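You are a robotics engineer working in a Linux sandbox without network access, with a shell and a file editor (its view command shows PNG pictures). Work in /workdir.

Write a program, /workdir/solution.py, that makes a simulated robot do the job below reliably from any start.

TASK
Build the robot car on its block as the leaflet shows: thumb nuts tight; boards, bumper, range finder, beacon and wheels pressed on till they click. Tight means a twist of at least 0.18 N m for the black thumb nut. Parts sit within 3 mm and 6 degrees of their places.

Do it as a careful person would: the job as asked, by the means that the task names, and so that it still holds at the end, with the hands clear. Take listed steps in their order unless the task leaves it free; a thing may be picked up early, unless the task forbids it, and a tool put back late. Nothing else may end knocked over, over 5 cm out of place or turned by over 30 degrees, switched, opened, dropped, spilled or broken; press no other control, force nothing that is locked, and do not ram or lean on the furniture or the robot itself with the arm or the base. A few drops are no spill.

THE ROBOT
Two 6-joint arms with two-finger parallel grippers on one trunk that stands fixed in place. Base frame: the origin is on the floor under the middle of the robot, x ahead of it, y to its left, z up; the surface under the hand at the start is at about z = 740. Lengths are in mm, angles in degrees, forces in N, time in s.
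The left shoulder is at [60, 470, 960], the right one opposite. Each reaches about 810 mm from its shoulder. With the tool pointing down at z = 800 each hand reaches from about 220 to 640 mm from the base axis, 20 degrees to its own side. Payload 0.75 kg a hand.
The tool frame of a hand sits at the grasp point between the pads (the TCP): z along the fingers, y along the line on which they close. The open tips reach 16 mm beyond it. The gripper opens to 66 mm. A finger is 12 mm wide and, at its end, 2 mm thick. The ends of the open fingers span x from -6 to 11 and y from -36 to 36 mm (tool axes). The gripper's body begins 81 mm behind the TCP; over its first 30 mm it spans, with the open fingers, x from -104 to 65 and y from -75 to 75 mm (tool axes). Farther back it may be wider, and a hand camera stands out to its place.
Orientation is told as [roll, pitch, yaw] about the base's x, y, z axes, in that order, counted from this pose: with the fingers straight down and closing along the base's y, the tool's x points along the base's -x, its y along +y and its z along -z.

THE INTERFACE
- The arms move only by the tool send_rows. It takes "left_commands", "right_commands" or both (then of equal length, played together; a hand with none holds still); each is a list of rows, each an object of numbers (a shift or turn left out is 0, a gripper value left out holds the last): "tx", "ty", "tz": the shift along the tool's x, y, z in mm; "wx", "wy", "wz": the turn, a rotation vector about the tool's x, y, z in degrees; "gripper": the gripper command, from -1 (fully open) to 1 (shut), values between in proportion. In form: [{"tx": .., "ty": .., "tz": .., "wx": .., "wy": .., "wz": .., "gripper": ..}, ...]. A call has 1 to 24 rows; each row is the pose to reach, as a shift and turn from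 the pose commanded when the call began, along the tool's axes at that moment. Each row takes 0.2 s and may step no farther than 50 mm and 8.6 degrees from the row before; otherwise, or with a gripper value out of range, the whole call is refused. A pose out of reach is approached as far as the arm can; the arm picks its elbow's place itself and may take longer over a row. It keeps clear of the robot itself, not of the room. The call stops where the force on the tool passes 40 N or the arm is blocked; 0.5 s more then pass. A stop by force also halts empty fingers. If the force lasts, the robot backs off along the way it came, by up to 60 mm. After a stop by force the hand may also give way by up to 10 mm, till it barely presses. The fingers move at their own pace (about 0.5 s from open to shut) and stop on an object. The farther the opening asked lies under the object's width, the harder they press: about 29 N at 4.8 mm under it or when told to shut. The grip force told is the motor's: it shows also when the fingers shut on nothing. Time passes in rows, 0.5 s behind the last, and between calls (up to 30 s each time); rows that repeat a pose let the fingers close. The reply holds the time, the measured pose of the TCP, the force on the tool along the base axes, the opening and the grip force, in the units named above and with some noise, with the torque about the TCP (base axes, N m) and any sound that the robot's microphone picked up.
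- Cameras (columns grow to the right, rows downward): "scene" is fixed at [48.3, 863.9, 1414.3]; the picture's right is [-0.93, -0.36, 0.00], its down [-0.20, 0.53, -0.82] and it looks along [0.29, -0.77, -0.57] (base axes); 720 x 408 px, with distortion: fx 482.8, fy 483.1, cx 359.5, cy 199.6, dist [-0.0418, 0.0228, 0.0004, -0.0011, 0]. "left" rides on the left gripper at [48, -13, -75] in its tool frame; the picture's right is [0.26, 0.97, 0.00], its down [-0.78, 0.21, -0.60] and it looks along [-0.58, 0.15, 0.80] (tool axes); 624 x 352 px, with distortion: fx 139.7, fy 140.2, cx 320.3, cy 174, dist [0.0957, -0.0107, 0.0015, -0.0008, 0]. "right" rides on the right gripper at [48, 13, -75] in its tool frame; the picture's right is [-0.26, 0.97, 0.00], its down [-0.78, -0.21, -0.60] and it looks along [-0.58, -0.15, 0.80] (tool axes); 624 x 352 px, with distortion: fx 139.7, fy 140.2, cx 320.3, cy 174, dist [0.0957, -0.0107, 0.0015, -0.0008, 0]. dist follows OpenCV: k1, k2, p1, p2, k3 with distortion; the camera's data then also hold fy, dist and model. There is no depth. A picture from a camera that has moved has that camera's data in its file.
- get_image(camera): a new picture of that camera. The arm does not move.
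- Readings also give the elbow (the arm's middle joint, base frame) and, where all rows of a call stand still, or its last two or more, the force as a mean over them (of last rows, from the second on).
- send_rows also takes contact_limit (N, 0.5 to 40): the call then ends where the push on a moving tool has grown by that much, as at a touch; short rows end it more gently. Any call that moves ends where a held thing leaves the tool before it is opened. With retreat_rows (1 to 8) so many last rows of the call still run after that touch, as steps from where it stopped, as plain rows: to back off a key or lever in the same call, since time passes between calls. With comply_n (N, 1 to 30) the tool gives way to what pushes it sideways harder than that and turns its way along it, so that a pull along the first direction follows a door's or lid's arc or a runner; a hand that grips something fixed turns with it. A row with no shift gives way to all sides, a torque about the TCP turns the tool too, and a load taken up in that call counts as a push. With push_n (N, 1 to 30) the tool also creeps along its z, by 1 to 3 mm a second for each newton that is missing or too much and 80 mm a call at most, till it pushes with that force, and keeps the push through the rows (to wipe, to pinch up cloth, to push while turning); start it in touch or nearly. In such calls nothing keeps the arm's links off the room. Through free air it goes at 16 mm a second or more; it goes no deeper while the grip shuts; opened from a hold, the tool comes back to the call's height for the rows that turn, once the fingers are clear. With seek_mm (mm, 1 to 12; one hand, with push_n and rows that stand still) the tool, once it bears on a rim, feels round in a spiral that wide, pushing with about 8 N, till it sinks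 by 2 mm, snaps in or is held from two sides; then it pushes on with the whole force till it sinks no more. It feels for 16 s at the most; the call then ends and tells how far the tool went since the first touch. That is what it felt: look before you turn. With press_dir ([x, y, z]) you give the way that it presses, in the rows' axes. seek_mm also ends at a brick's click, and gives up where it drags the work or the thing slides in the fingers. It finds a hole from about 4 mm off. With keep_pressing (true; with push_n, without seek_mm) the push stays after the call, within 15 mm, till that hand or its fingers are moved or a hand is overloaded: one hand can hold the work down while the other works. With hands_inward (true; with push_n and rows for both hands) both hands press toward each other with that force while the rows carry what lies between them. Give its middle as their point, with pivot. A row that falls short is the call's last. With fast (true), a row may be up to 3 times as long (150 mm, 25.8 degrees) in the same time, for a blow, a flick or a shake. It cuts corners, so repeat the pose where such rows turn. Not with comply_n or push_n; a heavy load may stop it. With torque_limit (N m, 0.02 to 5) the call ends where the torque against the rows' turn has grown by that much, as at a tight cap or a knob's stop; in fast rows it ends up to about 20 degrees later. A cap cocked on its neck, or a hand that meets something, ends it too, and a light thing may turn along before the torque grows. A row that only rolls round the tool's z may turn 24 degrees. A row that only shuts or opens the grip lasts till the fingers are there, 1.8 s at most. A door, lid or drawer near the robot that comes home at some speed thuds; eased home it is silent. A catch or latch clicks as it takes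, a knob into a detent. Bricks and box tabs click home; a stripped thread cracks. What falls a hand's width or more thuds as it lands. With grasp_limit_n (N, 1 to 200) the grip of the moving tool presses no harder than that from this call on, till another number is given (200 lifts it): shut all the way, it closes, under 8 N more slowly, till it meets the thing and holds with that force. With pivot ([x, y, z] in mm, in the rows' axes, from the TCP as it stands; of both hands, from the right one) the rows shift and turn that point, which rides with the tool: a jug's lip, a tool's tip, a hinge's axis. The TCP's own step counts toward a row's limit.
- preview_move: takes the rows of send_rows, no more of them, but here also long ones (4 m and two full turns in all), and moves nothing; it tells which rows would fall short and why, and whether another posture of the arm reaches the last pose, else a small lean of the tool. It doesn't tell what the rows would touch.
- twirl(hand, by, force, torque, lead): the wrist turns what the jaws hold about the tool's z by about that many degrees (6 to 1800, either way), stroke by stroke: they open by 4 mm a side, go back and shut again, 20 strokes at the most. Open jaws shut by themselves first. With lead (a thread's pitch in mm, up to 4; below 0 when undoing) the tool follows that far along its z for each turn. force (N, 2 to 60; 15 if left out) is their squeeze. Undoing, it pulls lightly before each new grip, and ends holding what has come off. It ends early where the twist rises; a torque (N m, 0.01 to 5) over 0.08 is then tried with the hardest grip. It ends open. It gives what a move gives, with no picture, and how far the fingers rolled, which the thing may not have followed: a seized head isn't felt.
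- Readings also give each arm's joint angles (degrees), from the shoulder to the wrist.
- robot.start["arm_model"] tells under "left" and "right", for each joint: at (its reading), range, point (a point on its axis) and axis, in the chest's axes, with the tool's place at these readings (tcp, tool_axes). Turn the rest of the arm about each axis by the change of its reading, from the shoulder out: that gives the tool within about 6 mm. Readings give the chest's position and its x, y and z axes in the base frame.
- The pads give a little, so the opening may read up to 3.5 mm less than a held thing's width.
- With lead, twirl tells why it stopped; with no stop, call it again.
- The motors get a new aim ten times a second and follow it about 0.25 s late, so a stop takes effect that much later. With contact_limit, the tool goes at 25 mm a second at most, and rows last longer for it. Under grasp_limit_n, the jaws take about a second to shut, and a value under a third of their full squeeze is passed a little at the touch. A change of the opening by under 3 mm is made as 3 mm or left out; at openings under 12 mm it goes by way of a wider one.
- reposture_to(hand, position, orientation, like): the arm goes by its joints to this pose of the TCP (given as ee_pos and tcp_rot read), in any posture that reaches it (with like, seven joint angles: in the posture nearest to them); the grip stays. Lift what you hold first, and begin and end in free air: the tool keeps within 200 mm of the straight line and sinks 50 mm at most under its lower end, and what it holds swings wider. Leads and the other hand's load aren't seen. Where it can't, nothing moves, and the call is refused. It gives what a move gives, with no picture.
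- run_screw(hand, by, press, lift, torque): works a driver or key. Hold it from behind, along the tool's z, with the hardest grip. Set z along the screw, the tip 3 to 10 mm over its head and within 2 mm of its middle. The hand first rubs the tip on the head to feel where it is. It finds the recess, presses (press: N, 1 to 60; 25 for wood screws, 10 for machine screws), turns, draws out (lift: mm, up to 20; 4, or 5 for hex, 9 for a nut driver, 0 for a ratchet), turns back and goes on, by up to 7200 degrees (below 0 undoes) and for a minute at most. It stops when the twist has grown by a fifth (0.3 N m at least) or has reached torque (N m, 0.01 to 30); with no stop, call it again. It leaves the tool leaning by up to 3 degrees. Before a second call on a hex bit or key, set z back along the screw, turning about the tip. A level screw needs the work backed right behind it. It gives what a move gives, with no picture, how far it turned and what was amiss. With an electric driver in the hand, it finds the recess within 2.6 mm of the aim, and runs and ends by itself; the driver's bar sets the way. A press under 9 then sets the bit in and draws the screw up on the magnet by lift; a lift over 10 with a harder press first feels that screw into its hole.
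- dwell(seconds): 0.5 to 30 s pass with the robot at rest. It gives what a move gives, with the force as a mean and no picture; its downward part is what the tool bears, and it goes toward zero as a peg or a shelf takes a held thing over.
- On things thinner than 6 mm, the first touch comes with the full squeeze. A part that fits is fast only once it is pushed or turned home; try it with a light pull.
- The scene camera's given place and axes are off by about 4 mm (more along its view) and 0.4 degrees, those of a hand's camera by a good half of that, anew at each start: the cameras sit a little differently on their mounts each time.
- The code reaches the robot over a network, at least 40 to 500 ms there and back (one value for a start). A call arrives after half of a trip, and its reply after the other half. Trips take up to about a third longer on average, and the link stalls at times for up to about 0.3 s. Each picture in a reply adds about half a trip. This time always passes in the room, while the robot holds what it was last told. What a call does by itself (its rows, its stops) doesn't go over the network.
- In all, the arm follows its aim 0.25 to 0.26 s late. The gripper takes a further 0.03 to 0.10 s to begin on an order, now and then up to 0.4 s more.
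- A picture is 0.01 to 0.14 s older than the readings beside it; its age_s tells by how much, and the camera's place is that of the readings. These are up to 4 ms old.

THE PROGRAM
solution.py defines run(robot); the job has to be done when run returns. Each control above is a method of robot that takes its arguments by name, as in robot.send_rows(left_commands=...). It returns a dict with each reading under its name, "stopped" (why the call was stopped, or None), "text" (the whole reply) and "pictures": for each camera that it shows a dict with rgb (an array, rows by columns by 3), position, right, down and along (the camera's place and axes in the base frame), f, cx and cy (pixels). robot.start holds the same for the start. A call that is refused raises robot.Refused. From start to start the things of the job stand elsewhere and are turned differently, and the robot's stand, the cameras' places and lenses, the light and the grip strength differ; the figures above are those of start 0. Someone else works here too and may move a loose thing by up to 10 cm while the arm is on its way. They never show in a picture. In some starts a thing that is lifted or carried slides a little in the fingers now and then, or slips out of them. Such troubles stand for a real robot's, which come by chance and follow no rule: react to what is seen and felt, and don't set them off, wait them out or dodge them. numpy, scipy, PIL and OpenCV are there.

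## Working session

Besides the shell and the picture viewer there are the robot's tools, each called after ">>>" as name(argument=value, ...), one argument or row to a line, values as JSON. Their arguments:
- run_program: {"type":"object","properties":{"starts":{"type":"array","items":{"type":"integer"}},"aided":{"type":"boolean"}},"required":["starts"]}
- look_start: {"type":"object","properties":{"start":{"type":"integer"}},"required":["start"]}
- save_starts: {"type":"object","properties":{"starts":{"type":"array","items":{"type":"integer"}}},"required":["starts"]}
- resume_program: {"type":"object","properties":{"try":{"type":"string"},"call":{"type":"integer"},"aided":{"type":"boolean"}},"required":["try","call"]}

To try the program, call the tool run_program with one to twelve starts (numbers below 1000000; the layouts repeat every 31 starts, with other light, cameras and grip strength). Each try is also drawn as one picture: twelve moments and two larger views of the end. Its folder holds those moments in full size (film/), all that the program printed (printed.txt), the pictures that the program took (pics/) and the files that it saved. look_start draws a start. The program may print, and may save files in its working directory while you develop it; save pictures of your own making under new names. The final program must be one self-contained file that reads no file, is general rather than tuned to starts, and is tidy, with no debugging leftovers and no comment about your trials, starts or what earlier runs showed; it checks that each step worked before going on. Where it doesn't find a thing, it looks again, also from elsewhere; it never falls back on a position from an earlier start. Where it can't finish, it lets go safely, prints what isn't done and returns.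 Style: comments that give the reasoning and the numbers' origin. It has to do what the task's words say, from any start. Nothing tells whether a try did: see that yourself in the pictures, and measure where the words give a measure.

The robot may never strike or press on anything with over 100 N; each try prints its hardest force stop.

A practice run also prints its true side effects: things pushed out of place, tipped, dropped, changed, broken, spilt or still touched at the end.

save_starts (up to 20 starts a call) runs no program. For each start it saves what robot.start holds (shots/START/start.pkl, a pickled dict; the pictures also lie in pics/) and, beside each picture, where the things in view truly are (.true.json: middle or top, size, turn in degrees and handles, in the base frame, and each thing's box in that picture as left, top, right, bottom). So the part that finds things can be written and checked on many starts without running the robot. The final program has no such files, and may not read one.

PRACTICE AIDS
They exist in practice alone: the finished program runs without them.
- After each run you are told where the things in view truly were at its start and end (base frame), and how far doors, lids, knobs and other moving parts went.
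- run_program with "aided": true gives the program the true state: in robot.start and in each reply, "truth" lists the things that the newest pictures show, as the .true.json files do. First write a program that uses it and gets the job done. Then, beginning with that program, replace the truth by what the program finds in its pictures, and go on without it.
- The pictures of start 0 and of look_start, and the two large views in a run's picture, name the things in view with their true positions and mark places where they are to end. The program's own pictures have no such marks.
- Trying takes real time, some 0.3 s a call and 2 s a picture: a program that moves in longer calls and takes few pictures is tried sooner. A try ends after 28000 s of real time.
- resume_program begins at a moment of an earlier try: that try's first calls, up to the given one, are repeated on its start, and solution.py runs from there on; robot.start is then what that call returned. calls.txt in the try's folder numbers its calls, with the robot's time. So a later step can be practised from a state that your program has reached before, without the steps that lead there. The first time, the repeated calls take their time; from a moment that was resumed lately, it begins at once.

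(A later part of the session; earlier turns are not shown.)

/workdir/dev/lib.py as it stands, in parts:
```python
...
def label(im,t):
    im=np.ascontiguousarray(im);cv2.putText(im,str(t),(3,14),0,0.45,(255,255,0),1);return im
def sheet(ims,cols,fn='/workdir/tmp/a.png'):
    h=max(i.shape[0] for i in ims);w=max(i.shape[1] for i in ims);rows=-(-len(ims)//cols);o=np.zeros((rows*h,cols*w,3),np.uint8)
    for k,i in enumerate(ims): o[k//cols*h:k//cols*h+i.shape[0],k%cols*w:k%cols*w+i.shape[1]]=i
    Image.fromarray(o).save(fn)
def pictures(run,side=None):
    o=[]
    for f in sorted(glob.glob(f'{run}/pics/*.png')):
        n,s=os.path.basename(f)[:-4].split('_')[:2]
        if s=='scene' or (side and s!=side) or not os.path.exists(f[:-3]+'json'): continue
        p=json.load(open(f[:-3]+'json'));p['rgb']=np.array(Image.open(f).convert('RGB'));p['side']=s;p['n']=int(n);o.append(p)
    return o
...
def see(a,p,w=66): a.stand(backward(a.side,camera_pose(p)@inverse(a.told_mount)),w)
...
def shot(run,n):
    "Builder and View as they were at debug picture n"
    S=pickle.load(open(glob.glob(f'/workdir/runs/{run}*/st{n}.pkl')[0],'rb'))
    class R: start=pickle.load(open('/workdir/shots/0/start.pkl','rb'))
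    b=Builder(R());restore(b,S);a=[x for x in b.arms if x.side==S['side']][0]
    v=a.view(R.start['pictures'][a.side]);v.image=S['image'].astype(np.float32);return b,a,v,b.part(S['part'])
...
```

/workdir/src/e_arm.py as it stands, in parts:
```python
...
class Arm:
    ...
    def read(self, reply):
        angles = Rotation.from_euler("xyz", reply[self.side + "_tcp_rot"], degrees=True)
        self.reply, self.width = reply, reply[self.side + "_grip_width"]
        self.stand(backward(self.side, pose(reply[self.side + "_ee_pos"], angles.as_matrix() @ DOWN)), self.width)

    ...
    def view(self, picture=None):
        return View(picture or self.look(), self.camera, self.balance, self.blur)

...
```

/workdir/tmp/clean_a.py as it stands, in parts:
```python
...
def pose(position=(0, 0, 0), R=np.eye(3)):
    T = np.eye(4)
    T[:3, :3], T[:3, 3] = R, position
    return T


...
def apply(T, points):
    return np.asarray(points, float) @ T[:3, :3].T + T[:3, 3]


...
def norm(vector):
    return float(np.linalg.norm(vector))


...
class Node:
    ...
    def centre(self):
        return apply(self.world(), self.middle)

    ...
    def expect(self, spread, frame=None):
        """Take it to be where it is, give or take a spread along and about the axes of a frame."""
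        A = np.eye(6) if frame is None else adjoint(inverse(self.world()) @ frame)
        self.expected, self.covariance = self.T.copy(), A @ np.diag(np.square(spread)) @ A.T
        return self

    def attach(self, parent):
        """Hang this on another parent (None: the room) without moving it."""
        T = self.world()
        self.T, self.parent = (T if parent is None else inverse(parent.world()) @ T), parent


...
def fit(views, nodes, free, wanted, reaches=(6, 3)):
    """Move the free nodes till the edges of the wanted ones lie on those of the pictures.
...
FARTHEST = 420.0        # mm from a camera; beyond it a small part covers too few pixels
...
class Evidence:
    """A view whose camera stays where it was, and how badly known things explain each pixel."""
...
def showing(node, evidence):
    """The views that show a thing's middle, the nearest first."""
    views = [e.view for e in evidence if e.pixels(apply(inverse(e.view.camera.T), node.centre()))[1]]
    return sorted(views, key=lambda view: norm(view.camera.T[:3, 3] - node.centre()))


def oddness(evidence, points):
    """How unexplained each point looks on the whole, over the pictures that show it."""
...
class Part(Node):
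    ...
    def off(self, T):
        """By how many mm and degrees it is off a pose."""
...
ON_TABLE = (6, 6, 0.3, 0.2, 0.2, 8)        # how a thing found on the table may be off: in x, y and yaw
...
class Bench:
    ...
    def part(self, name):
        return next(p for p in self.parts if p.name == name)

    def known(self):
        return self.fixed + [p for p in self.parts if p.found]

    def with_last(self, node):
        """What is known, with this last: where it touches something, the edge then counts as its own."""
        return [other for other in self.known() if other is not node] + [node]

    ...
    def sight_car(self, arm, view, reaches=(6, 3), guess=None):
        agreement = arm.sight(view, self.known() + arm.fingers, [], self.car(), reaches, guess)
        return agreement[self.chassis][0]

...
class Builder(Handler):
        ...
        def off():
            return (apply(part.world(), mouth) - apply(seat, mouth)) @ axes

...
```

```bash
cd /workdir && grep -H "^travel" runs/05[3-6]*/notes.txt runs/061*/notes.txt | sed 's/runs.//; s/.notes.txt//' | sort -k3 -n -r | cut -c1-110 | head -24; awk '/checkpoint 138/{f=1} f' runs/061_start37/notes.txt | grep -v "^examine" | cut -c1-170 | head -70
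```

```text
061_start19:travel right 1.35 -12.51 [ 315. -236.  780.] [271. -38. 794.]
061_start19:travel right 1.02 -4.44 [ 312. -238.  783.] [272. -39. 791.]
061_start19:travel right 0.93 -2.20 [ 311. -240.  781.] [272. -38. 791.]
061_start19:travel right 0.88 -1.11 [ 310. -239.  782.] [272. -38. 792.]
056_start32:travel right 0.40 3.07 [ 576. -155.  787.] [303. -62. 814.]
061_start19:travel right 0.32 5.69 [ 210. -172.  806.] [ 311. -239.  782.]
061_start19:travel right 0.31 5.88 [ 211. -178.  808.] [ 311. -240.  781.]
061_start19:travel right 0.30 12.87 [ 220. -160.  837.] [ 164. -238.  930.]
056_start33:travel right 0.26 12.84 [416. -27. 835.] [577. -37. 833.]
056_start34:travel right 0.24 13.96 [569. -49. 901.] [ 350. -131.  795.]
056_start33:travel right 0.23 13.45 [339. -40. 836.] [579. -37. 835.]
056_start34:travel left 0.22 9.66 [599.  40. 783.] [436. -45. 878.]
056_start35:travel right 0.18 9.40 [261.  13. 780.] [466. -46. 823.]
056_start34:travel right 0.18 9.38 [312.  28. 783.] [471. -51. 824.]
053_start11:travel right 0.17 10.19 [259.  26. 779.] [467. -47. 823.]
053_start11:travel left 0.17 15.64 [296.  46. 833.] [565.  44. 834.]
056_start32:travel right 0.16 9.30 [322.  48. 779.] [461. -45. 824.]
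061_start19:travel right 0.15 5.95 [ 206. -185.  804.] [ 311. -239.  783.]
061_start17:travel left 0.15 9.30 [573. 350. 782.] [470.  47. 823.]
053_start15:travel left 0.15 9.88 [358. 335. 781.] [464.  48. 823.]
056_start33:travel left 0.14 9.11 [533. 496. 781.] [473.  54. 823.]
061_start19:travel right 0.13 15.74 [ 296. -210.  794.] [ 266. -296.  930.]
061_start16:travel left 0.12 9.92 [350. 472. 782.] [459.  62. 823.]
056_start32:travel right 0.12 14.67 [284. -53. 825.] [ 583. -136.  834.]
== checkpoint 138 right motor
leg cell pack left 6.26 True lean [42, 42] [ 0.  0. 17.] slant 0 
there? cell pack 0.65 else 0.65 0.02 0.05
  #142 see 0.66/215 left  0.49 tool [-0.2 -0.1 -0.3 -0.0 -0.0 0.0] part [0.1 0.4 0.0 -0.0 0.0 0.0]
  #144 see 0.53/279 block 0.42 tool [-0.0 -0.0 0.1 0.1 -0.0 0.0] part [0.1 0.0 0.0 -0.0 0.0 -0.3]
gripping cell pack [-0.41 -0.19  0.5 ]
width 30.20 29.60
  #149 see 0.57/307 block 0.48 tool [0.0 -0.1 -0.1 -0.0 -0.0 -0.0] part [0.0 -0.1 -0.1 -0.4 -0.0 0.0]
TROUBLE the cell pack fell out of the jaws
lies cell pack False [520. 214. 813.] [-0.07  0.78  0.62] 40.17
lies cell pack True [708. 299. 755.] [-0. -0. -1.] -0.00
leg cell pack left 18.13 False lean [36, 54] [  0. -20.  17.] slant 0 
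there? cell pack 0.43 else 0.29 4.27 7.64
  #180 see 0.42/106 chass 0.47 tool [-0.1 -0.0 -0.1 -0.0 -0.0 0.0] part [-0.0 -0.2 0.0 -0.0 0.0 0.1]
  #182 see 0.37/139 chass 0.21 tool [0.1 -0.1 -0.0 -0.0 0.0 0.0] part [-0.4 -1.1 0.0 0.0 -0.0 0.1]
gripping cell pack [-0.14 -0.36  0.05]
width 25.70 29.60
  #187 see 0.25/138 chass 0.19 tool [-0.0 -0.0 -0.0 -0.0 0.0 0.0] part [-0.6 -0.8 0.0 -0.8 0.2 -0.1]
  #190 see 0.30/136 block 0.00 tool [0.0 0.0 0.0 0.0 0.0 0.0] part [-0.2 -0.4 0.0 -0.3 0.0 -0.4]
  #195 see 0.39/119 block 0.75 tool [0.9 -0.1 -0.3 -0.0 0.0 -0.1] part [-1.3 -0.1 -6.5 -0.0 1.4 0.0]
leg cell pack left 10.09 False lean [0, 0] [ 0.  0. 17.] slant 0 
there? cell pack 0.38 else 0.15 10.81 9.17
  #197 see 0.38/88 block 0.62 tool [-0.1 -0.0 0.5 0.0 -0.0 0.0] part [0.0 -0.0 -0.2 -0.0 -0.2 -0.0]
  #199 see 0.36/115 block 0.79 tool [-0.1 0.0 0.1 0.0 -0.0 -0.0] part [-0.1 0.0 -1.2 0.0 0.1 -0.0]
gripping cell pack [-0.72 -0.46 -0.42]
width 25.90 29.60
  #206 see 0.21/110 block 0.72 tool [0.0 -0.1 0.1 0.0 -0.0 -0.0] part [0.0 -0.0 0.0 0.1 0.0 0.1]
  #209 see 0.21/106 chass 0.37 tool [-0.0 0.1 0.2 -0.1 0.1 -0.0] part [-0.1 -0.0 -0.1 1.0 0.1 -0.0]
  #214 see 0.27/91 block 0.00 tool [0.0 -0.0 0.0 0.0 -0.0 -0.0] part [-1.2 -0.0 0.4 -0.0 2.8 -0.0]
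leg cell pack left 6.47 True lean [36, 54] [ 0.  0. 17.] slant 0 
there? cell pack 0.20 else 0.30 0.88 179.29
TROUBLE the cell pack isn't where it was
lies cell pack True [261.  24. 776.] [ 0.2   0.54 -0.82] 5.58
leg cell pack right 16.33 False lean [61, 36] [ 0.  0. 15.] slant 0 
there? cell pack 0.11 else 0.18 21.17 64.10
  #241 see 0.12/179 block 0.63 tool [-0.3 -0.0 -0.1 -0.0 0.0 0.0] part [0.3 -0.0 0.0 -0.0 -0.0 0.0]
  #243 see 0.10/217 block 0.59 tool [-0.2 0.2 0.2 -0.0 0.0 -0.0] part [-1.1 -0.2 -0.4 0.0 0.0 -0.0]
gripping cell pack [ 0.02 -0.88 -0.09]
width 0.00 29.60
TROUBLE the jaws didn't get the cell pack
lies cell pack False [261.  25. 776.] [ 0.2   0.54 -0.82] 5.63
lies cell pack False [261.  25. 776.] [ 0.2   0.54 -0.82] 5.63
lies cell pack False [261.  25. 776.] [ 0.2   0.54 -0.82] 5.63
TROUBLE the cell pack can't be found
lies cell pack False [261.  25. 776.] [ 0.2   0.54 -0.82] 5.63
lies cell pack False [261.  25. 776.] [ 0.2   0.54 -0.82] 5.63
lies cell pack False [261.  25. 776.] [ 0.2   0.54 -0.82] 5.63
lies cell pack False [261.  25. 776.] [ 0.2   0.54 -0.82] 5.63
TROUBLE the cell pack can't be found
FAILED the cell pack couldn't be fitted 
```

```bash
cd /workdir && awk '/checkpoint 138/{f=1} f' runs/061_start37/notes.txt | awk '/^examine/{l=$0} /^lies/{print l; print $0}' | cut -c1-120 | head -8; cat > tmp/t.py <<'EOF'
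exec(open('dev/lib.py').read())
run='runs/061_start37'
calls=[l.split() for l in open(run+'/calls.txt')]
gi=[int(c[0]) for c in calls if c[-1]=='get_image']
ps=sorted(pictures(run),key=lambda p:p['n']);ps=[p for p in ps if p['n']>0]
print(len(gi),len(ps))
sel=[(n,p) for n,p in zip(gi,ps) if 149<=n<=178]
print([(n,p['n']) for n,p in sel])
sheet([label(cv2.resize(p['rgb'],(416,235)),f"{n} {p['side']}") for n,p in sel[:12]],3)
EOF
python tmp/t.py
```

```text
lies cell pack False [520. 214. 813.] [-0.07  0.78  0.62] 40.17
examine cell pack 0.47 0.10 0.02 [708. 299. 755.] [-0. -0. -1.]
lies cell pack True [708. 299. 755.] [-0. -0. -1.] -0.00
examine cell pack 0.39 0.12 0.04 [259.  20. 755.] [ 0.  0. -1.]
lies cell pack True [261.  24. 776.] [ 0.2   0.54 -0.82] 5.58
examine cell pack 0.34 0.05 0.06 [234.  61. 755.] [ 1.  0. -0.]
lies cell pack False [261.  25. 776.] [ 0.2   0.54 -0.82] 5.63
132 132
[(149, 177), (156, 185), (158, 188), (160, 190), (163, 194), (165, 196), (167, 198), (169, 200), (172, 204), (174, 206), (176, 208), (178, 211)]
```

View /workdir/tmp/a.png

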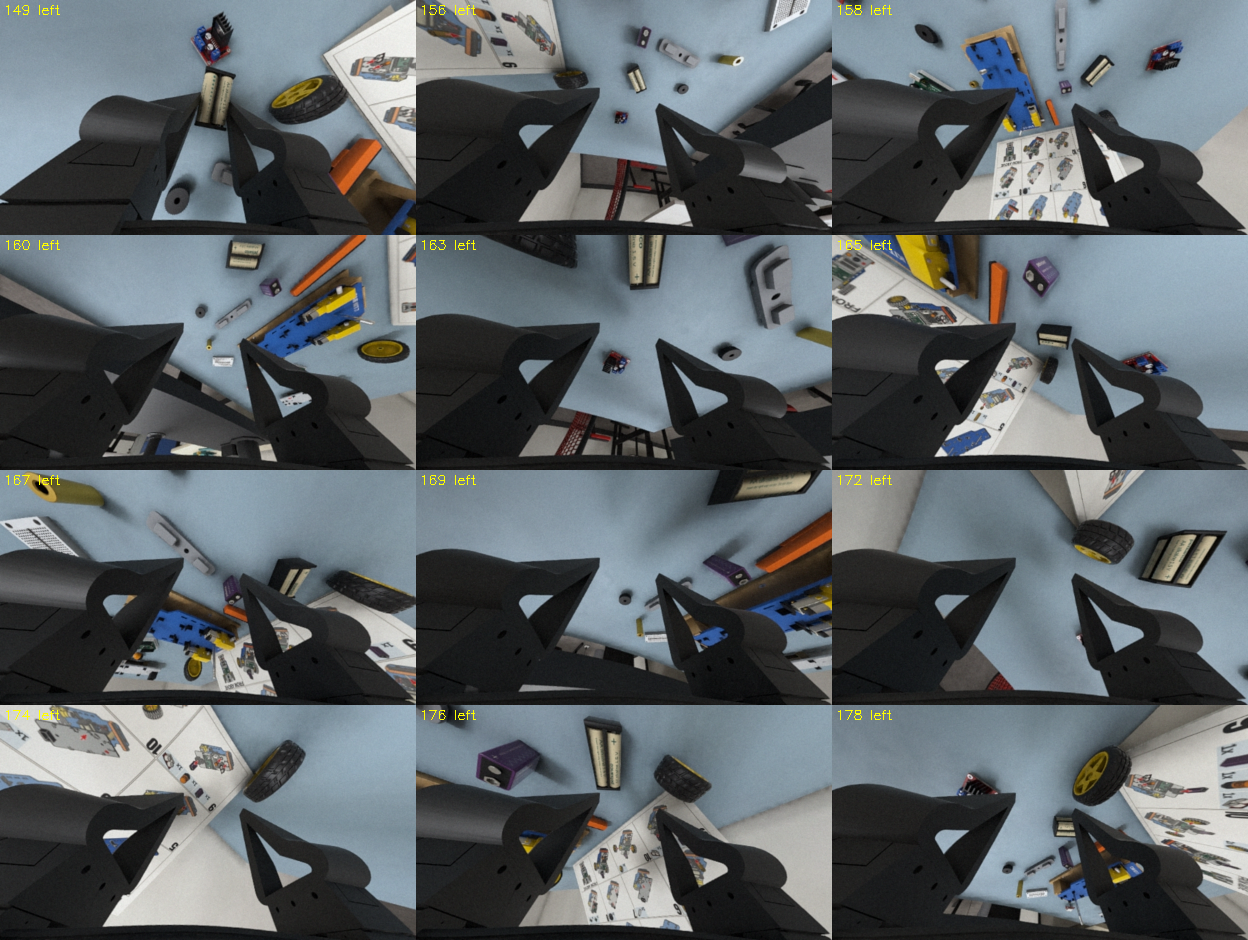

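```bash
cd /workdir && cat tmp/inject.py; cat tmp/res.py; cat tmp/t11.py | head -30; ls runs/05*/drop*.pkl 2>/dev/null | wc -l; grep -c "^lies" runs/05[3-6]*/notes.txt runs/061*/notes.txt | tr '\n' ' '
```

```text
RNG=np.random.default_rng(int(time.time()));DROPPED=set();ONLY=("short","deck","nut","controller","bread","battery","beacon","finder","wheel")
_travel=Handler.travel
def travel(b,arm,goal,width=None):
    p=arm.held
    if p and p.name not in DROPPED and (ONLY is None or any(n in p.name for n in ONLY)) and (b.leg.last or RNG.uniform()<.5):
        DROPPED.add(p.name);follow=arm.follow;u=RNG.uniform(.05,1)
        def cut(path,**k):
            del arm.follow;follow(path[:max(2,int(u*len(path)))]);note('DROP',p.name,u,p.centre().round(),'over table',p.raised())
            arm.grip(min(arm.width+8,66));arm.grip(0);return 'lost'
        arm.follow=cut
    return _travel(b,arm,goal,width)
Handler.travel=travel
_glances=Handler.glances
def glances(b,stops):
    o=[]
    for s in stops:
        o+=_glances(b,[s]);pickle.dump(dict(state(b),side=s[0].side,part='',image=o[-1].view.image.astype(np.float16)),open(f'gl{s[0].robot.n}.pkl','wb'))
    return o
Handler.glances=glances
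def go_on(b):
    for part in b.parts:
        if part.fitted: continue
        try:
            b.install(part)
            if part.thread: b.tighten(part)
        except Failed as e:
            note('GAVE UP',part.name,e);print('GAVE UP',part.name,e)
            if any(n in part.name for n in('spacer','deck','clamp')): break
        checkpoint(b,part.name)
    b.rest()
def run(robot):
    b=Builder(Proxy(robot));b.assemble=lambda:go_on(b);b.build()
def run(robot):
    import traceback
    b=resumed(robot,'052_start15',243)
    try: b.assemble();note('DONE')
    except Exception as e: note('FAILED',e,'' if isinstance(e,Failed) else traceback.format_exc())
    b.rest()
exec(open('dev/lib.py').read())
import sys
for d in sorted(sum((glob.glob(f'runs/{r}*') for r in sys.argv[1:]),[])):
    run=d[5:];M=moves(run)
    for k,m in enumerate(M):
        if m['stopped'] and 'left the tool' in m['stopped']:
            row=int(re.search(r'row (\d+)',m['stopped'])[1])
            p=lambda q:forward(m['side'],q)[:3,3].round()
            print(run,m['n'],m['held'],f"row {row}/{len(m['aims'])}",'from',p(m['q0']),'at',p(m['q']),'to',p(m['aims'][-1]),'F',m['F'],'lean',round(np.degrees(np.arccos(-forward(m['side'],m['q'])[2,2]))))
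15
runs/053_start11/notes.txt:4 runs/053_start14/notes.txt:1 runs/053_start15/notes.txt:2 runs/054_start11/notes.txt:0 runs/054_start13/notes.txt:0 runs/054_start6/notes.txt:0 runs/055_start15/notes.txt:0 runs/056_start31/notes.txt:0 runs/056_start32/notes.txt:4 runs/056_start33/notes.txt:1 runs/056_start34/notes.txt:1 runs/056_start35/notes.txt:0 runs/061_start16/notes.txt:0 runs/061_start17/notes.txt:0 runs/061_start18/notes.txt:1 runs/061_start19/notes.txt:11 runs/061_start37/notes.txt:10 
```

```bash
cd /workdir && cat >> dev/lib.py <<'EOF'
def taken(run):
    "call number -> picture"
    run=glob.glob(f'/workdir/runs/{run}*')[0];gi=[int(l.split()[0]) for l in open(run+'/calls.txt') if l.split()[-1]=='get_image']
    ps=[p for p in sorted(pictures(run),key=lambda p:p['n']) if p['n']>0];return dict(zip(gi[-len(ps):],ps))
def replay(b,ps):
    o=[]
    for p in ps:
        a=[x for x in b.arms if x.side==p['side']][0];see(a,p);v=a.view(p);b.sight_car(a,v,(5,3));o.append(Evidence(v,b.known(),a.fingers))
    return o
def searches(run):
    "(last debug picture, the one after the search) for each trouble that led to a search"
    o=[];last=None;wait=False
    for l in open(glob.glob(f'/workdir/runs/{run}*')[0]+'/notes.txt'):
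        if m:=re.match(r'  #(\d+)',l): last=int(m[1])
        if l.startswith('TROUBLE'): wait=True
        if l.startswith('lies') and wait: o.append((last,l.split('True')[0].split('False')[0][5:].strip()));wait=False
    return sorted(set(o))
EOF
cat > tmp/t.py <<'EOF'
exec(open('dev/lib.py').read())
for run in ['061_start37','053_start11','053_start14','053_start15','056_start32','056_start33','056_start34','061_start18','061_start19']:
    P_=taken(run)
    for n,name in searches(run)[:2]:
        b,a,v,_=shot(run,n);p=b.part(name)
        for x in b.arms: x.held=None
        p.attach(None);p.found=False
        ns=[k for k in P_ if k>n][:3];ev=replay(b,[P_[k] for k in ns]);out=[]
        for o in b.parts:
            if o.found and not o.fitted:
                views=[w for w in showing(o,ev) if norm(w.camera.T[:3,3]-o.centre())<FARTHEST]
                if not views: continue
                T=o.T;o.expect(ON_TABLE,pose(o.centre()));ag,cnt=fit(views[:3],b.with_last(o),[o],[o],(5,3))[o];sh=o.off(T)[0];o.T=T
                pts=apply(T,o.skin[0]);odd=oddness(ev,pts[(o.skin[1]@T[2,:3])>-.5]).mean()
                out.append(f"{o.name[:7]} {ag:.2f}/{cnt} d{norm(views[0].camera.T[:3,3]-o.centre()):.0f} s{sh:.0f} o{odd:.2f}")
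        print(run,n,name,ns);print('   ',' | '.join(out))
EOF
time python tmp/t.py
```

```text
061_start37 149 cell pack [156, 158, 160]
    motor c 0.04/410 d266 s3 o0.56 | bumper 0.68/198 d335 s0 o0.19 | driver  0.55/235 d325 s1 o0.32 | long sp 0.54/46 d330 s0 o0.25 | short s 0.84/15 d333 s1 o0.18 | front n 0.87/54 d345 s1 o0.17 | rear nu 0.67/59 d273 s0 o0.11 | breadbo 0.57/57 d362 s1 o0.05
061_start37 214 cell pack [216, 221, 223]
    motor c 0.11/59 d394 s7 o0.39 | long sp 0.66/62 d347 s0 o0.20 | short s 0.51/28 d326 s1 o0.16 | front n 0.91/44 d280 s0 o0.12 | breadbo 0.56/452 d171 s1 o0.13 | range f 0.23/92 d243 s0 o0.16
053_start11 51 left motor [65, 67, 69]
    short s 0.52/94 d247 s0 o0.20 | front n 0.74/57 d376 s1 o0.14 | breadbo 0.55/275 d315 s1 o0.05
053_start11 926 left wheel [932, 934, 936]
    
053_start14 251 deck [258, 260, 262]
    front n 0.89/61 d286 s1 o0.12 | control 0.67/324 d336 s1 o0.29Traceback (most recent call last):
  File "/workdir/tmp/t.py", line 4, in <module>
    for n,name in searches(run)[:2]:
                  ~~~~~~~~^^^^^
  File "<string>", line 104, in searches
TypeError: '<' not supported between instances of 'NoneType' and 'int'

real	0m33.093s
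user	0m37.540s
sys	0m0.473s
```

```bash
cd /workdir && sed -i "s/if l.startswith('lies') and wait: o.append/if l.startswith('lies') and wait and last: o.append/" dev/lib.py && cat > tmp/t.py <<'EOF'
exec(open('dev/lib.py').read())
runs=['061_start37','053_start11','053_start14','056_start32','056_start33','056_start34','061_start18','061_start19']+[d[5:] for d in sorted(glob.glob('runs/05[012]*'))]
for run in runs:
    P_=taken(run)
    for n,name in searches(run)[:2]:
        b,a,v,_=shot(run,n);p=b.part(name)
        for x in b.arms: x.held=None
        p.attach(None);p.found=False
        ns=[k for k in P_ if k>n][:3];ev=replay(b,[P_[k] for k in ns]);out=[]
        for o in b.parts:
            if o.found and not o.fitted:
                views=[e.view for e in ev if norm(e.view.camera.T[:3,3]-o.centre())<FARTHEST]
                if not views: continue
                T=o.T;o.expect(ON_TABLE,pose(o.centre()));ag,cnt=fit(views[:3],b.with_last(o),[o],[o],(5,3))[o];sh=o.off(T)[0];o.T=T
                pts=apply(T,o.skin[0]);odd=oddness(ev,pts);odd=odd[odd>0].mean() if odd.any() else 0
                if cnt and (ag<.3 or odd>.4 or sh>3): out.append(f"{o.name[:7]} {ag:.2f}/{cnt} s{sh:.0f} o{odd:.2f}")
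        print(run,n,name,ns,'   ',' | '.join(out),flush=True)
EOF
time python tmp/t.py
```

```text
061_start37 149 cell pack [156, 158, 160]     motor c 0.04/410 s3 o0.58 | driver  0.55/235 s1 o0.43 | battery 0.64/196 s1 o0.47 | left wh 0.02/160 s6 o0.85
061_start37 214 cell pack [216, 221, 223]     motor c 0.11/59 s7 o0.50
053_start11 51 left motor [65, 67, 69]     battery 0.62/110 s1 o0.53
053_start11 926 left wheel [932, 934, 936]     
053_start14 251 deck [258, 260, 262]     
056_start32 93 cell pack [107, 109, 111]     battery 0.51/196 s0 o0.49
056_start32 754 range finder [762, 764, 766]     
056_start33 770 right wheel [778, 780, 782]     
056_start34 100 cell pack [107, 109, 111]     bumper 0.77/59 s1 o0.41 | driver  0.42/322 s0 o0.53
061_start18 817 controller board [819, 821, 823]     
061_start19 280 bumper [283, 285, 287]     driver  0.52/82 s1 o0.58
061_start19 874 range finder [876, 878, 880]     
051_start13 74 left motor [83, 85, 87]     battery 0.71/106 s1 o0.44 | range f 0.62/195 s3 o0.42
051_start13 144 right motor [153, 155, 157]     battery 0.91/12 s2 o0.44
051_start14 55 left motor [63, 65, 67]     driver  0.49/196 s1 o0.47 | short s 0.85/11 s1 o0.42 | battery 0.77/29 s1 o0.59
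051_start14 161 right motor [170, 172, 174]     bumper 0.58/164 s1 o0.42 | control 0.45/412 s0 o0.51
052_start13 292 short spacer [301, 303, 305]     battery 0.76/110 s1 o0.41
052_start13 347 deck [355, 357, 359]     breadbo 0.13/173 s3 o0.07 | battery 0.60/72 s1 o0.49 | right w 0.41/227 s8 o0.43
052_start15 86 right motor [89, 91, 93]     battery 0.69/57 s1 o0.49
052_start15 265 long spacer [270, 272, 274]     control 0.63/320 s4 o0.32 | breadbo 0.56/224 s4 o0.08 | battery 0.63/114 s2 o0.64 | range f 0.74/41 s5 o0.30 | right w 0.64/122 s4 o0.25
real	2m21.861s
user	2m33.923s
sys	0m2.601s
```

```bash
cd /workdir && cat > tmp/t.py <<'EOF'
exec(open('dev/lib.py').read())
P_=taken('061_start19')
sel=[(n,p) for n,p in P_.items() if n>968][:6]
sheet([label(cv2.resize(p['rgb'],(416,235)),f"{n} {p['side']}") for n,p in sel],3)
EOF
python tmp/t.py; grep -n "stopped\|force" runs/061_start19/log.txt | grep -v "contact_force\|grip_force" | cut -c1-200 | head; awk '/checkpoint .* driver/{f=1} /checkpoint .* long/{f=0} f' runs/061_start19/notes.txt | cut -c1-130 | head -60
```

```text
699:left_mean force: [-12.65, 9.27, 2.64]
708:right_mean force: [0.54, -0.16, -0.1]
810:left_mean force: [-4.17, 5.0, -0.47]
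819:right_mean force: [0.46, 0.11, 0.07]
898:left_mean force: [6.4, -0.56, 0.54]
907:right_mean force: [-4.6, -13.7, 4.34]
1030:left_mean force: [4.46, -0.61, 0.1]
1039:right_mean force: [-6.05, -14.62, 5.99]
1248:left_mean force: [2.25, -0.03, -0.29]
1257:right_mean force: [-1.73, -2.35, -0.72]
== checkpoint 361 driver board
leg long spacer left 5.11 True lean [30, 30] [ 0.  0. 28.] slant 0 
there? long spacer 0.66 else 0.66 0.11 0.01
  #363 see 0.64/58 chass 0.26 tool [0.1 0.3 -0.0 -0.0 0.0 -0.1] part [0.2 -0.3 -0.0 -0.0 0.0 0.2]
  #365 see 0.67/75 block 0.55 tool [-0.1 0.1 -0.2 -0.0 0.0 -0.0] part [-0.5 0.0 -0.1 -0.0 0.0 -0.1]
gripping long spacer [-0.88 -0.52 -0.18]
width 14.00 15.60
  #371 see 0.67/70 drive 0.57 tool [-0.0 -0.1 0.0 0.0 -0.0 0.0] part [-0.2 -0.0 -0.0 0.1 0.6 0.1]
  #373 see 0.41/58 bumpe 0.56 tool [0.5 -0.5 0.0 0.0 0.0 0.0] part [-0.0 -0.0 0.0 0.0 -0.0 0.0]
  #375 see 0.39/48 bumpe 0.55 tool [-0.0 0.2 0.1 -0.0 0.0 0.0] part [-0.0 -0.0 -0.0 -0.0 0.0 0.0]
peck [0 0 0] [-0.21  0.02 48.55]
lowered 0.29
  #381 see 0.37/40 bumpe 0.48 tool [0.8 0.5 0.2 -0.0 -0.0 0.1] part [0.2 0.3 -0.0 0.0 0.0 0.0]
placed long spacer 0.35 else 0.34 [ 1.6  -1.21  1.87] -0.00
```

View /workdir/tmp/a.png

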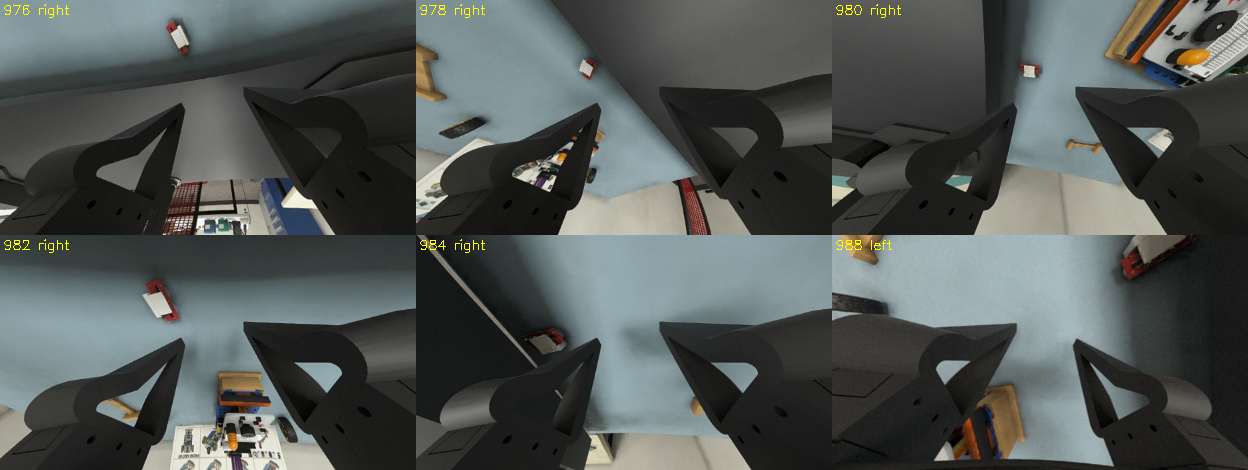

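```bash
cd /workdir && awk '/^####/{c=$2" "$3} /^stopped/{print c, $0}' runs/061_start19/log.txt | cut -c1-230;  awk '/checkpoint .* motor clamp/{f=1} /checkpoint .* driver/{f=0} f' runs/061_start19/notes.txt | grep -v "^exam\|^  #" | cut -c1-130 | head -70
```

```text
185 send_rows stopped in row 4 (left hand): the force on the tool passed its limit at 40 N (the readings are from after the stop); the commanded pose is now the measured one
223 send_rows stopped in row 3 (left hand): the force on the tool passed its limit at 40 N (the readings are from after the stop); the commanded pose is now the measured one
243 send_rows stopped in row 3 (left hand): the force on the tool passed its limit at 40 N (the readings are from after the stop); the commanded pose is now the measured one
969 send_rows stopped in row 11 (right hand): the held thing left the tool; the commanded pose is now the measured one
== checkpoint 148 motor clamp
leg bumper left 8.97 True lean [19, 19] [-2. 12. 13.] slant 6 
there? bumper 0.69 else 0.69 0.06 0.03
gripping bumper [ 0.49 -0.63  0.46]
width 16.80 17.60
peck [0 0 0] [ 1.51 -1.88  5.57]
peck [0 0 0] [ 1.76 -2.95  5.7 ]
peck [1.02 0.59 0.  ] [ 2.26 -3.51  5.61]
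peck [-1.02 -0.59  0.  ] [ 0.92 -3.33  5.76]
press 9 0 None [6.5, -9.2, 13.0]
press 13 0 None [1.7, -4.5, 13.2]
press 17 0 None [5.4, -12.3, 17.9]
press 21 0 None [-3.7, -0.5, 20.3]
press 25 0 None [7.8, -17.2, 26.4]
press 29 0 stopped in row 4 (left hand): the force on the tool passed i [-0.9, 1.1, -1.8]
peck [0.   1.18 0.  ] [1.88 0.15 5.07]
peck [-0.   -1.18  0.  ] [-0.06 -0.63  1.08]
press 9 0 None [11.9, -16.8, 13.7]
press 13 0 None [9.3, -15.2, 17.5]
press 17 0 None [-3.1, -0.7, 20.0]
press 21 0 None [5.0, -10.8, 24.1]
press 25 0 None [4.1, -11.1, 27.9]
press 29 0 None [9.8, -19.4, 31.0]
press 33 0 None [-1.7, -5.6, 32.9]
peck [-1.02  0.59  0.  ] [-0.37  0.85  0.22]
press 9 0 None [6.5, -9.9, 14.1]
press 13 0 None [-5.2, 4.1, 15.8]
press 17 0 None [3.5, -8.4, 21.5]
press 21 0 None [12.2, -19.7, 24.7]
press 25 0 None [-5.0, 2.8, 24.4]
press 29 0 None [-4.8, 2.8, 27.0]
press 33 0 None [1.8, -7.3, 32.8]
peck [ 1.02 -0.59  0.  ] [ 0.8   1.02 -0.34]
press 9 0 None [10.2, -14.9, 14.0]
press 13 0 None [4.8, -7.9, 17.1]
press 17 0 None [4.1, -9.0, 20.9]
press 21 0 None [-2.6, 0.0, 21.1]
press 25 0 stopped in row 3 (left hand): the force on the tool passed i [9.2, -13.8, -0.8]
peck [0 0 1] [ 0.79  1.32 -0.49]
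peck [ 0  0 -1] [-1.01 -0.58 -0.06]
peck [ 2.06  0.6  -1.  ] [ 1.36  0.7  -0.19]
peck [-1.8   1.16  0.  ] [-0.84  2.47 -1.32]
press 9 0 None [4.4, -6.1, 13.5]
press 13 0 None [10.1, -15.8, 17.4]
press 17 0 None [-3.1, 2.2, 20.8]
press 21 0 None [3.4, -8.2, 26.1]
press 25 0 stopped in row 3 (left hand): the force on the tool passed i [9.0, -13.6, -0.4]
peck [ 0.31 -2.12  1.  ] [ 1.81 -2.45  0.17]
peck [ 1.4   1.62 -1.  ] [ 0.61  1.59 -0.97]
peck [-2.14  0.    0.  ] [-2.59  0.57 -0.62]
SLID bumper 0.42 [0.54 0.54] [ 1.05 -0.54 -0.21  5.95 13.03 -2.47] 16.80
peck [ 1.4  -1.62  1.  ] [-7.35 10.93  3.9 ]
press 9 0 None [-7.8, 11.8, 15.5]
press 13 0 None [2.4, -4.0, 18.6]
press 17 0 None [7.8, -13.2, 20.0]
press 21 0 None [-11.5, 11.7, 5.3]
press 25 0 None [0.8, -3.2, 9.0]
press 29 0 None [8.3, -14.3, 10.4]
press 33 0 None [6.4, -11.4, 12.0]
room -1.29 [ -55.01   69.49   20.     -1.86   94.52 -145.55]
TROUBLE the bumper has slid too far in the jaws
lies bumper True [545. 302. 749.] [0. 0. 1.] -0.93
leg bumper left 8.83 False lean [6, 6] [-2.  0. 13.] slant 0 
there? bumper 0.70 else 0.70 0.04 0.01
gripping bumper [-0.22 -0.07 -0.31]
width 16.80 17.50
leg bumper left 5.26 True lean [36, 36] [-2.  0. 13.] slant 0 
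there? bumper 0.61 else 0.61 0.07 0.01
gripping bumper [-0.88  0.44 -0.5 ]
width 16.80 17.50
```

```bash
cd /workdir && for d in runs/05[236]* runs/061*; do awk -v d=$(basename $d) '/^leg/{p=$2; leg=$0} /^press/ && p=="bumper"{if($2==9)s=s" |"; last=$2; if($3>0) s=s" click@"$2" "$NF; else if($4=="stopped") s=s" stop@"$2} /^leg bumper/{L=$3" c"$4" "$7$8" "$(NF-3)" sl"$NF; s=s" ["L"]"} END{print d, s}' $d/notes.txt; done | cut -c1-220
```

```text
052_start13  [left c9.08 [25,25] 12. sl6] | click@17 16.1]
052_start15  [left c5.04 [18,18] 12. sl0] | click@21 19.3]
053_start11  [left c8.79 [0,0] 0. sl0] [left c5.20 [36,36] 0. sl0] | click@21 20.9]
053_start14  [left c5.25 [18,18] 12. sl0] | click@17 15.2]
053_start15  [left c5.04 [18,18] 12. sl0] | | click@21 19.6]
056_start31  [left c5.86 [12,12] 12. sl0] | click@17 16.5]
056_start32  [right c8.47 [0,0] 0. sl0] [right c5.01 [18,18] -12. sl0] | click@17 18.5]
056_start33  [left c5.67 [18,18] 12. sl0] | click@21 19.6]
056_start34  [left c5.35 [24,24] 12. sl0] | click@13 15.3]
056_start35  [left c5.44 [36,36] 0. sl0] | click@13 17.2]
061_start16  [left c5.28 [18,18] 12. sl0] | click@21 19.9]
061_start17  [left c5.00 [18,18] 12. sl0] | click@17 19.0]
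061_start18  [left c4.94 [18,18] 12. sl0] | click@17 19.1]
061_start19  [left c8.97 [19,19] 12. sl6] | stop@29 | | | stop@25 | stop@25 | [left c8.83 [6,6] 0. sl0] [left c5.26 [36,36] 0. sl0] | click@13 17.6]
061_start37 
```

```bash
cd /workdir && for d in runs/05[236]* runs/061*; do awk -v d=$(basename $d) '/^leg/{p=$2$3; n=0; k=0; sl=$NF} /^peck/{k++} /^press/{if($2==9)n++; if($3>0) s=s" "substr(p,1,5)":"k"/"n"@"$2 (sl>0?"s":"")} END{print d, s}' $d/notes.txt; done | cut -c1-220
```

```text
052_start13  bumpe:1/1@17s drive:1/1@13 contr:1/1@9 bread:1/1@9 beaco:1/1@9 range:1/1@9 leftw:1/1@9 right:4/2@13
052_start15  bumpe:1/1@21 drive:1/1@13
053_start11  bumpe:1/1@21 drive:1/1@13 contr:1/1@9 bread:3/1@13 beaco:1/1@9 range:2/1@17 leftw:2/1@9 right:1/1@9
053_start14  bumpe:1/1@17 drive:1/1@13 contr:1/1@9 bread:1/1@13 beaco:1/1@9 range:1/1@17 leftw:1/1@9 right:1/1@9s
053_start15  bumpe:3/2@21 drive:1/1@13 contr:1/1@9 bread:1/1@17 beaco:1/1@9 range:4/1@17 leftw:1/1@9 right:1/1@9s
056_start31  bumpe:1/1@17 drive:1/1@17 contr:1/1@9 bread:1/1@9 beaco:2/1@9 range:1/1@17 leftw:1/1@9 right:1/1@9
056_start32  bumpe:1/1@17 drive:1/1@13 contr:1/1@9 bread:1/1@13 beaco:1/1@9 range:1/1@9 leftw:1/1@9 right:2/1@13
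056_start33  bumpe:1/1@21 drive:1/1@13 contr:1/1@9 bread:1/1@9 beaco:2/1@9 range:1/1@17 leftw:1/1@9 right:1/1@9s
056_start34  bumpe:1/1@13 drive:1/1@13 contr:1/1@9 bread:1/1@9s beaco:1/1@9 range:1/1@17 leftw:1/1@9 right:1/1@9
056_start35  bumpe:1/1@13 drive:1/1@13 contr:1/1@13 bread:1/1@9 beaco:1/1@9 range:1/1@17 leftw:1/1@9 right:1/1@9
061_start16  bumpe:3/1@21 drive:1/1@13 contr:1/1@9 bread:1/1@9 beaco:1/1@9 range:1/1@13 leftw:1/1@9 right:1/1@9s
061_start17  bumpe:1/1@17 drive:1/1@13 contr:1/1@9 bread:1/1@9 beaco:1/1@9 range:1/1@17 leftw:1/1@9 right:1/1@9s
061_start18  bumpe:1/1@17 drive:1/1@13 contr:1/1@9 bread:1/1@9 beaco:2/1@9 range:4/1@13 leftw:1/1@9 right:1/1@13
061_start19  bumpe:3/1@13 drive:1/1@9 contr:1/1@9 bread:1/1@13 beaco:1/1@9
061_start37 
```

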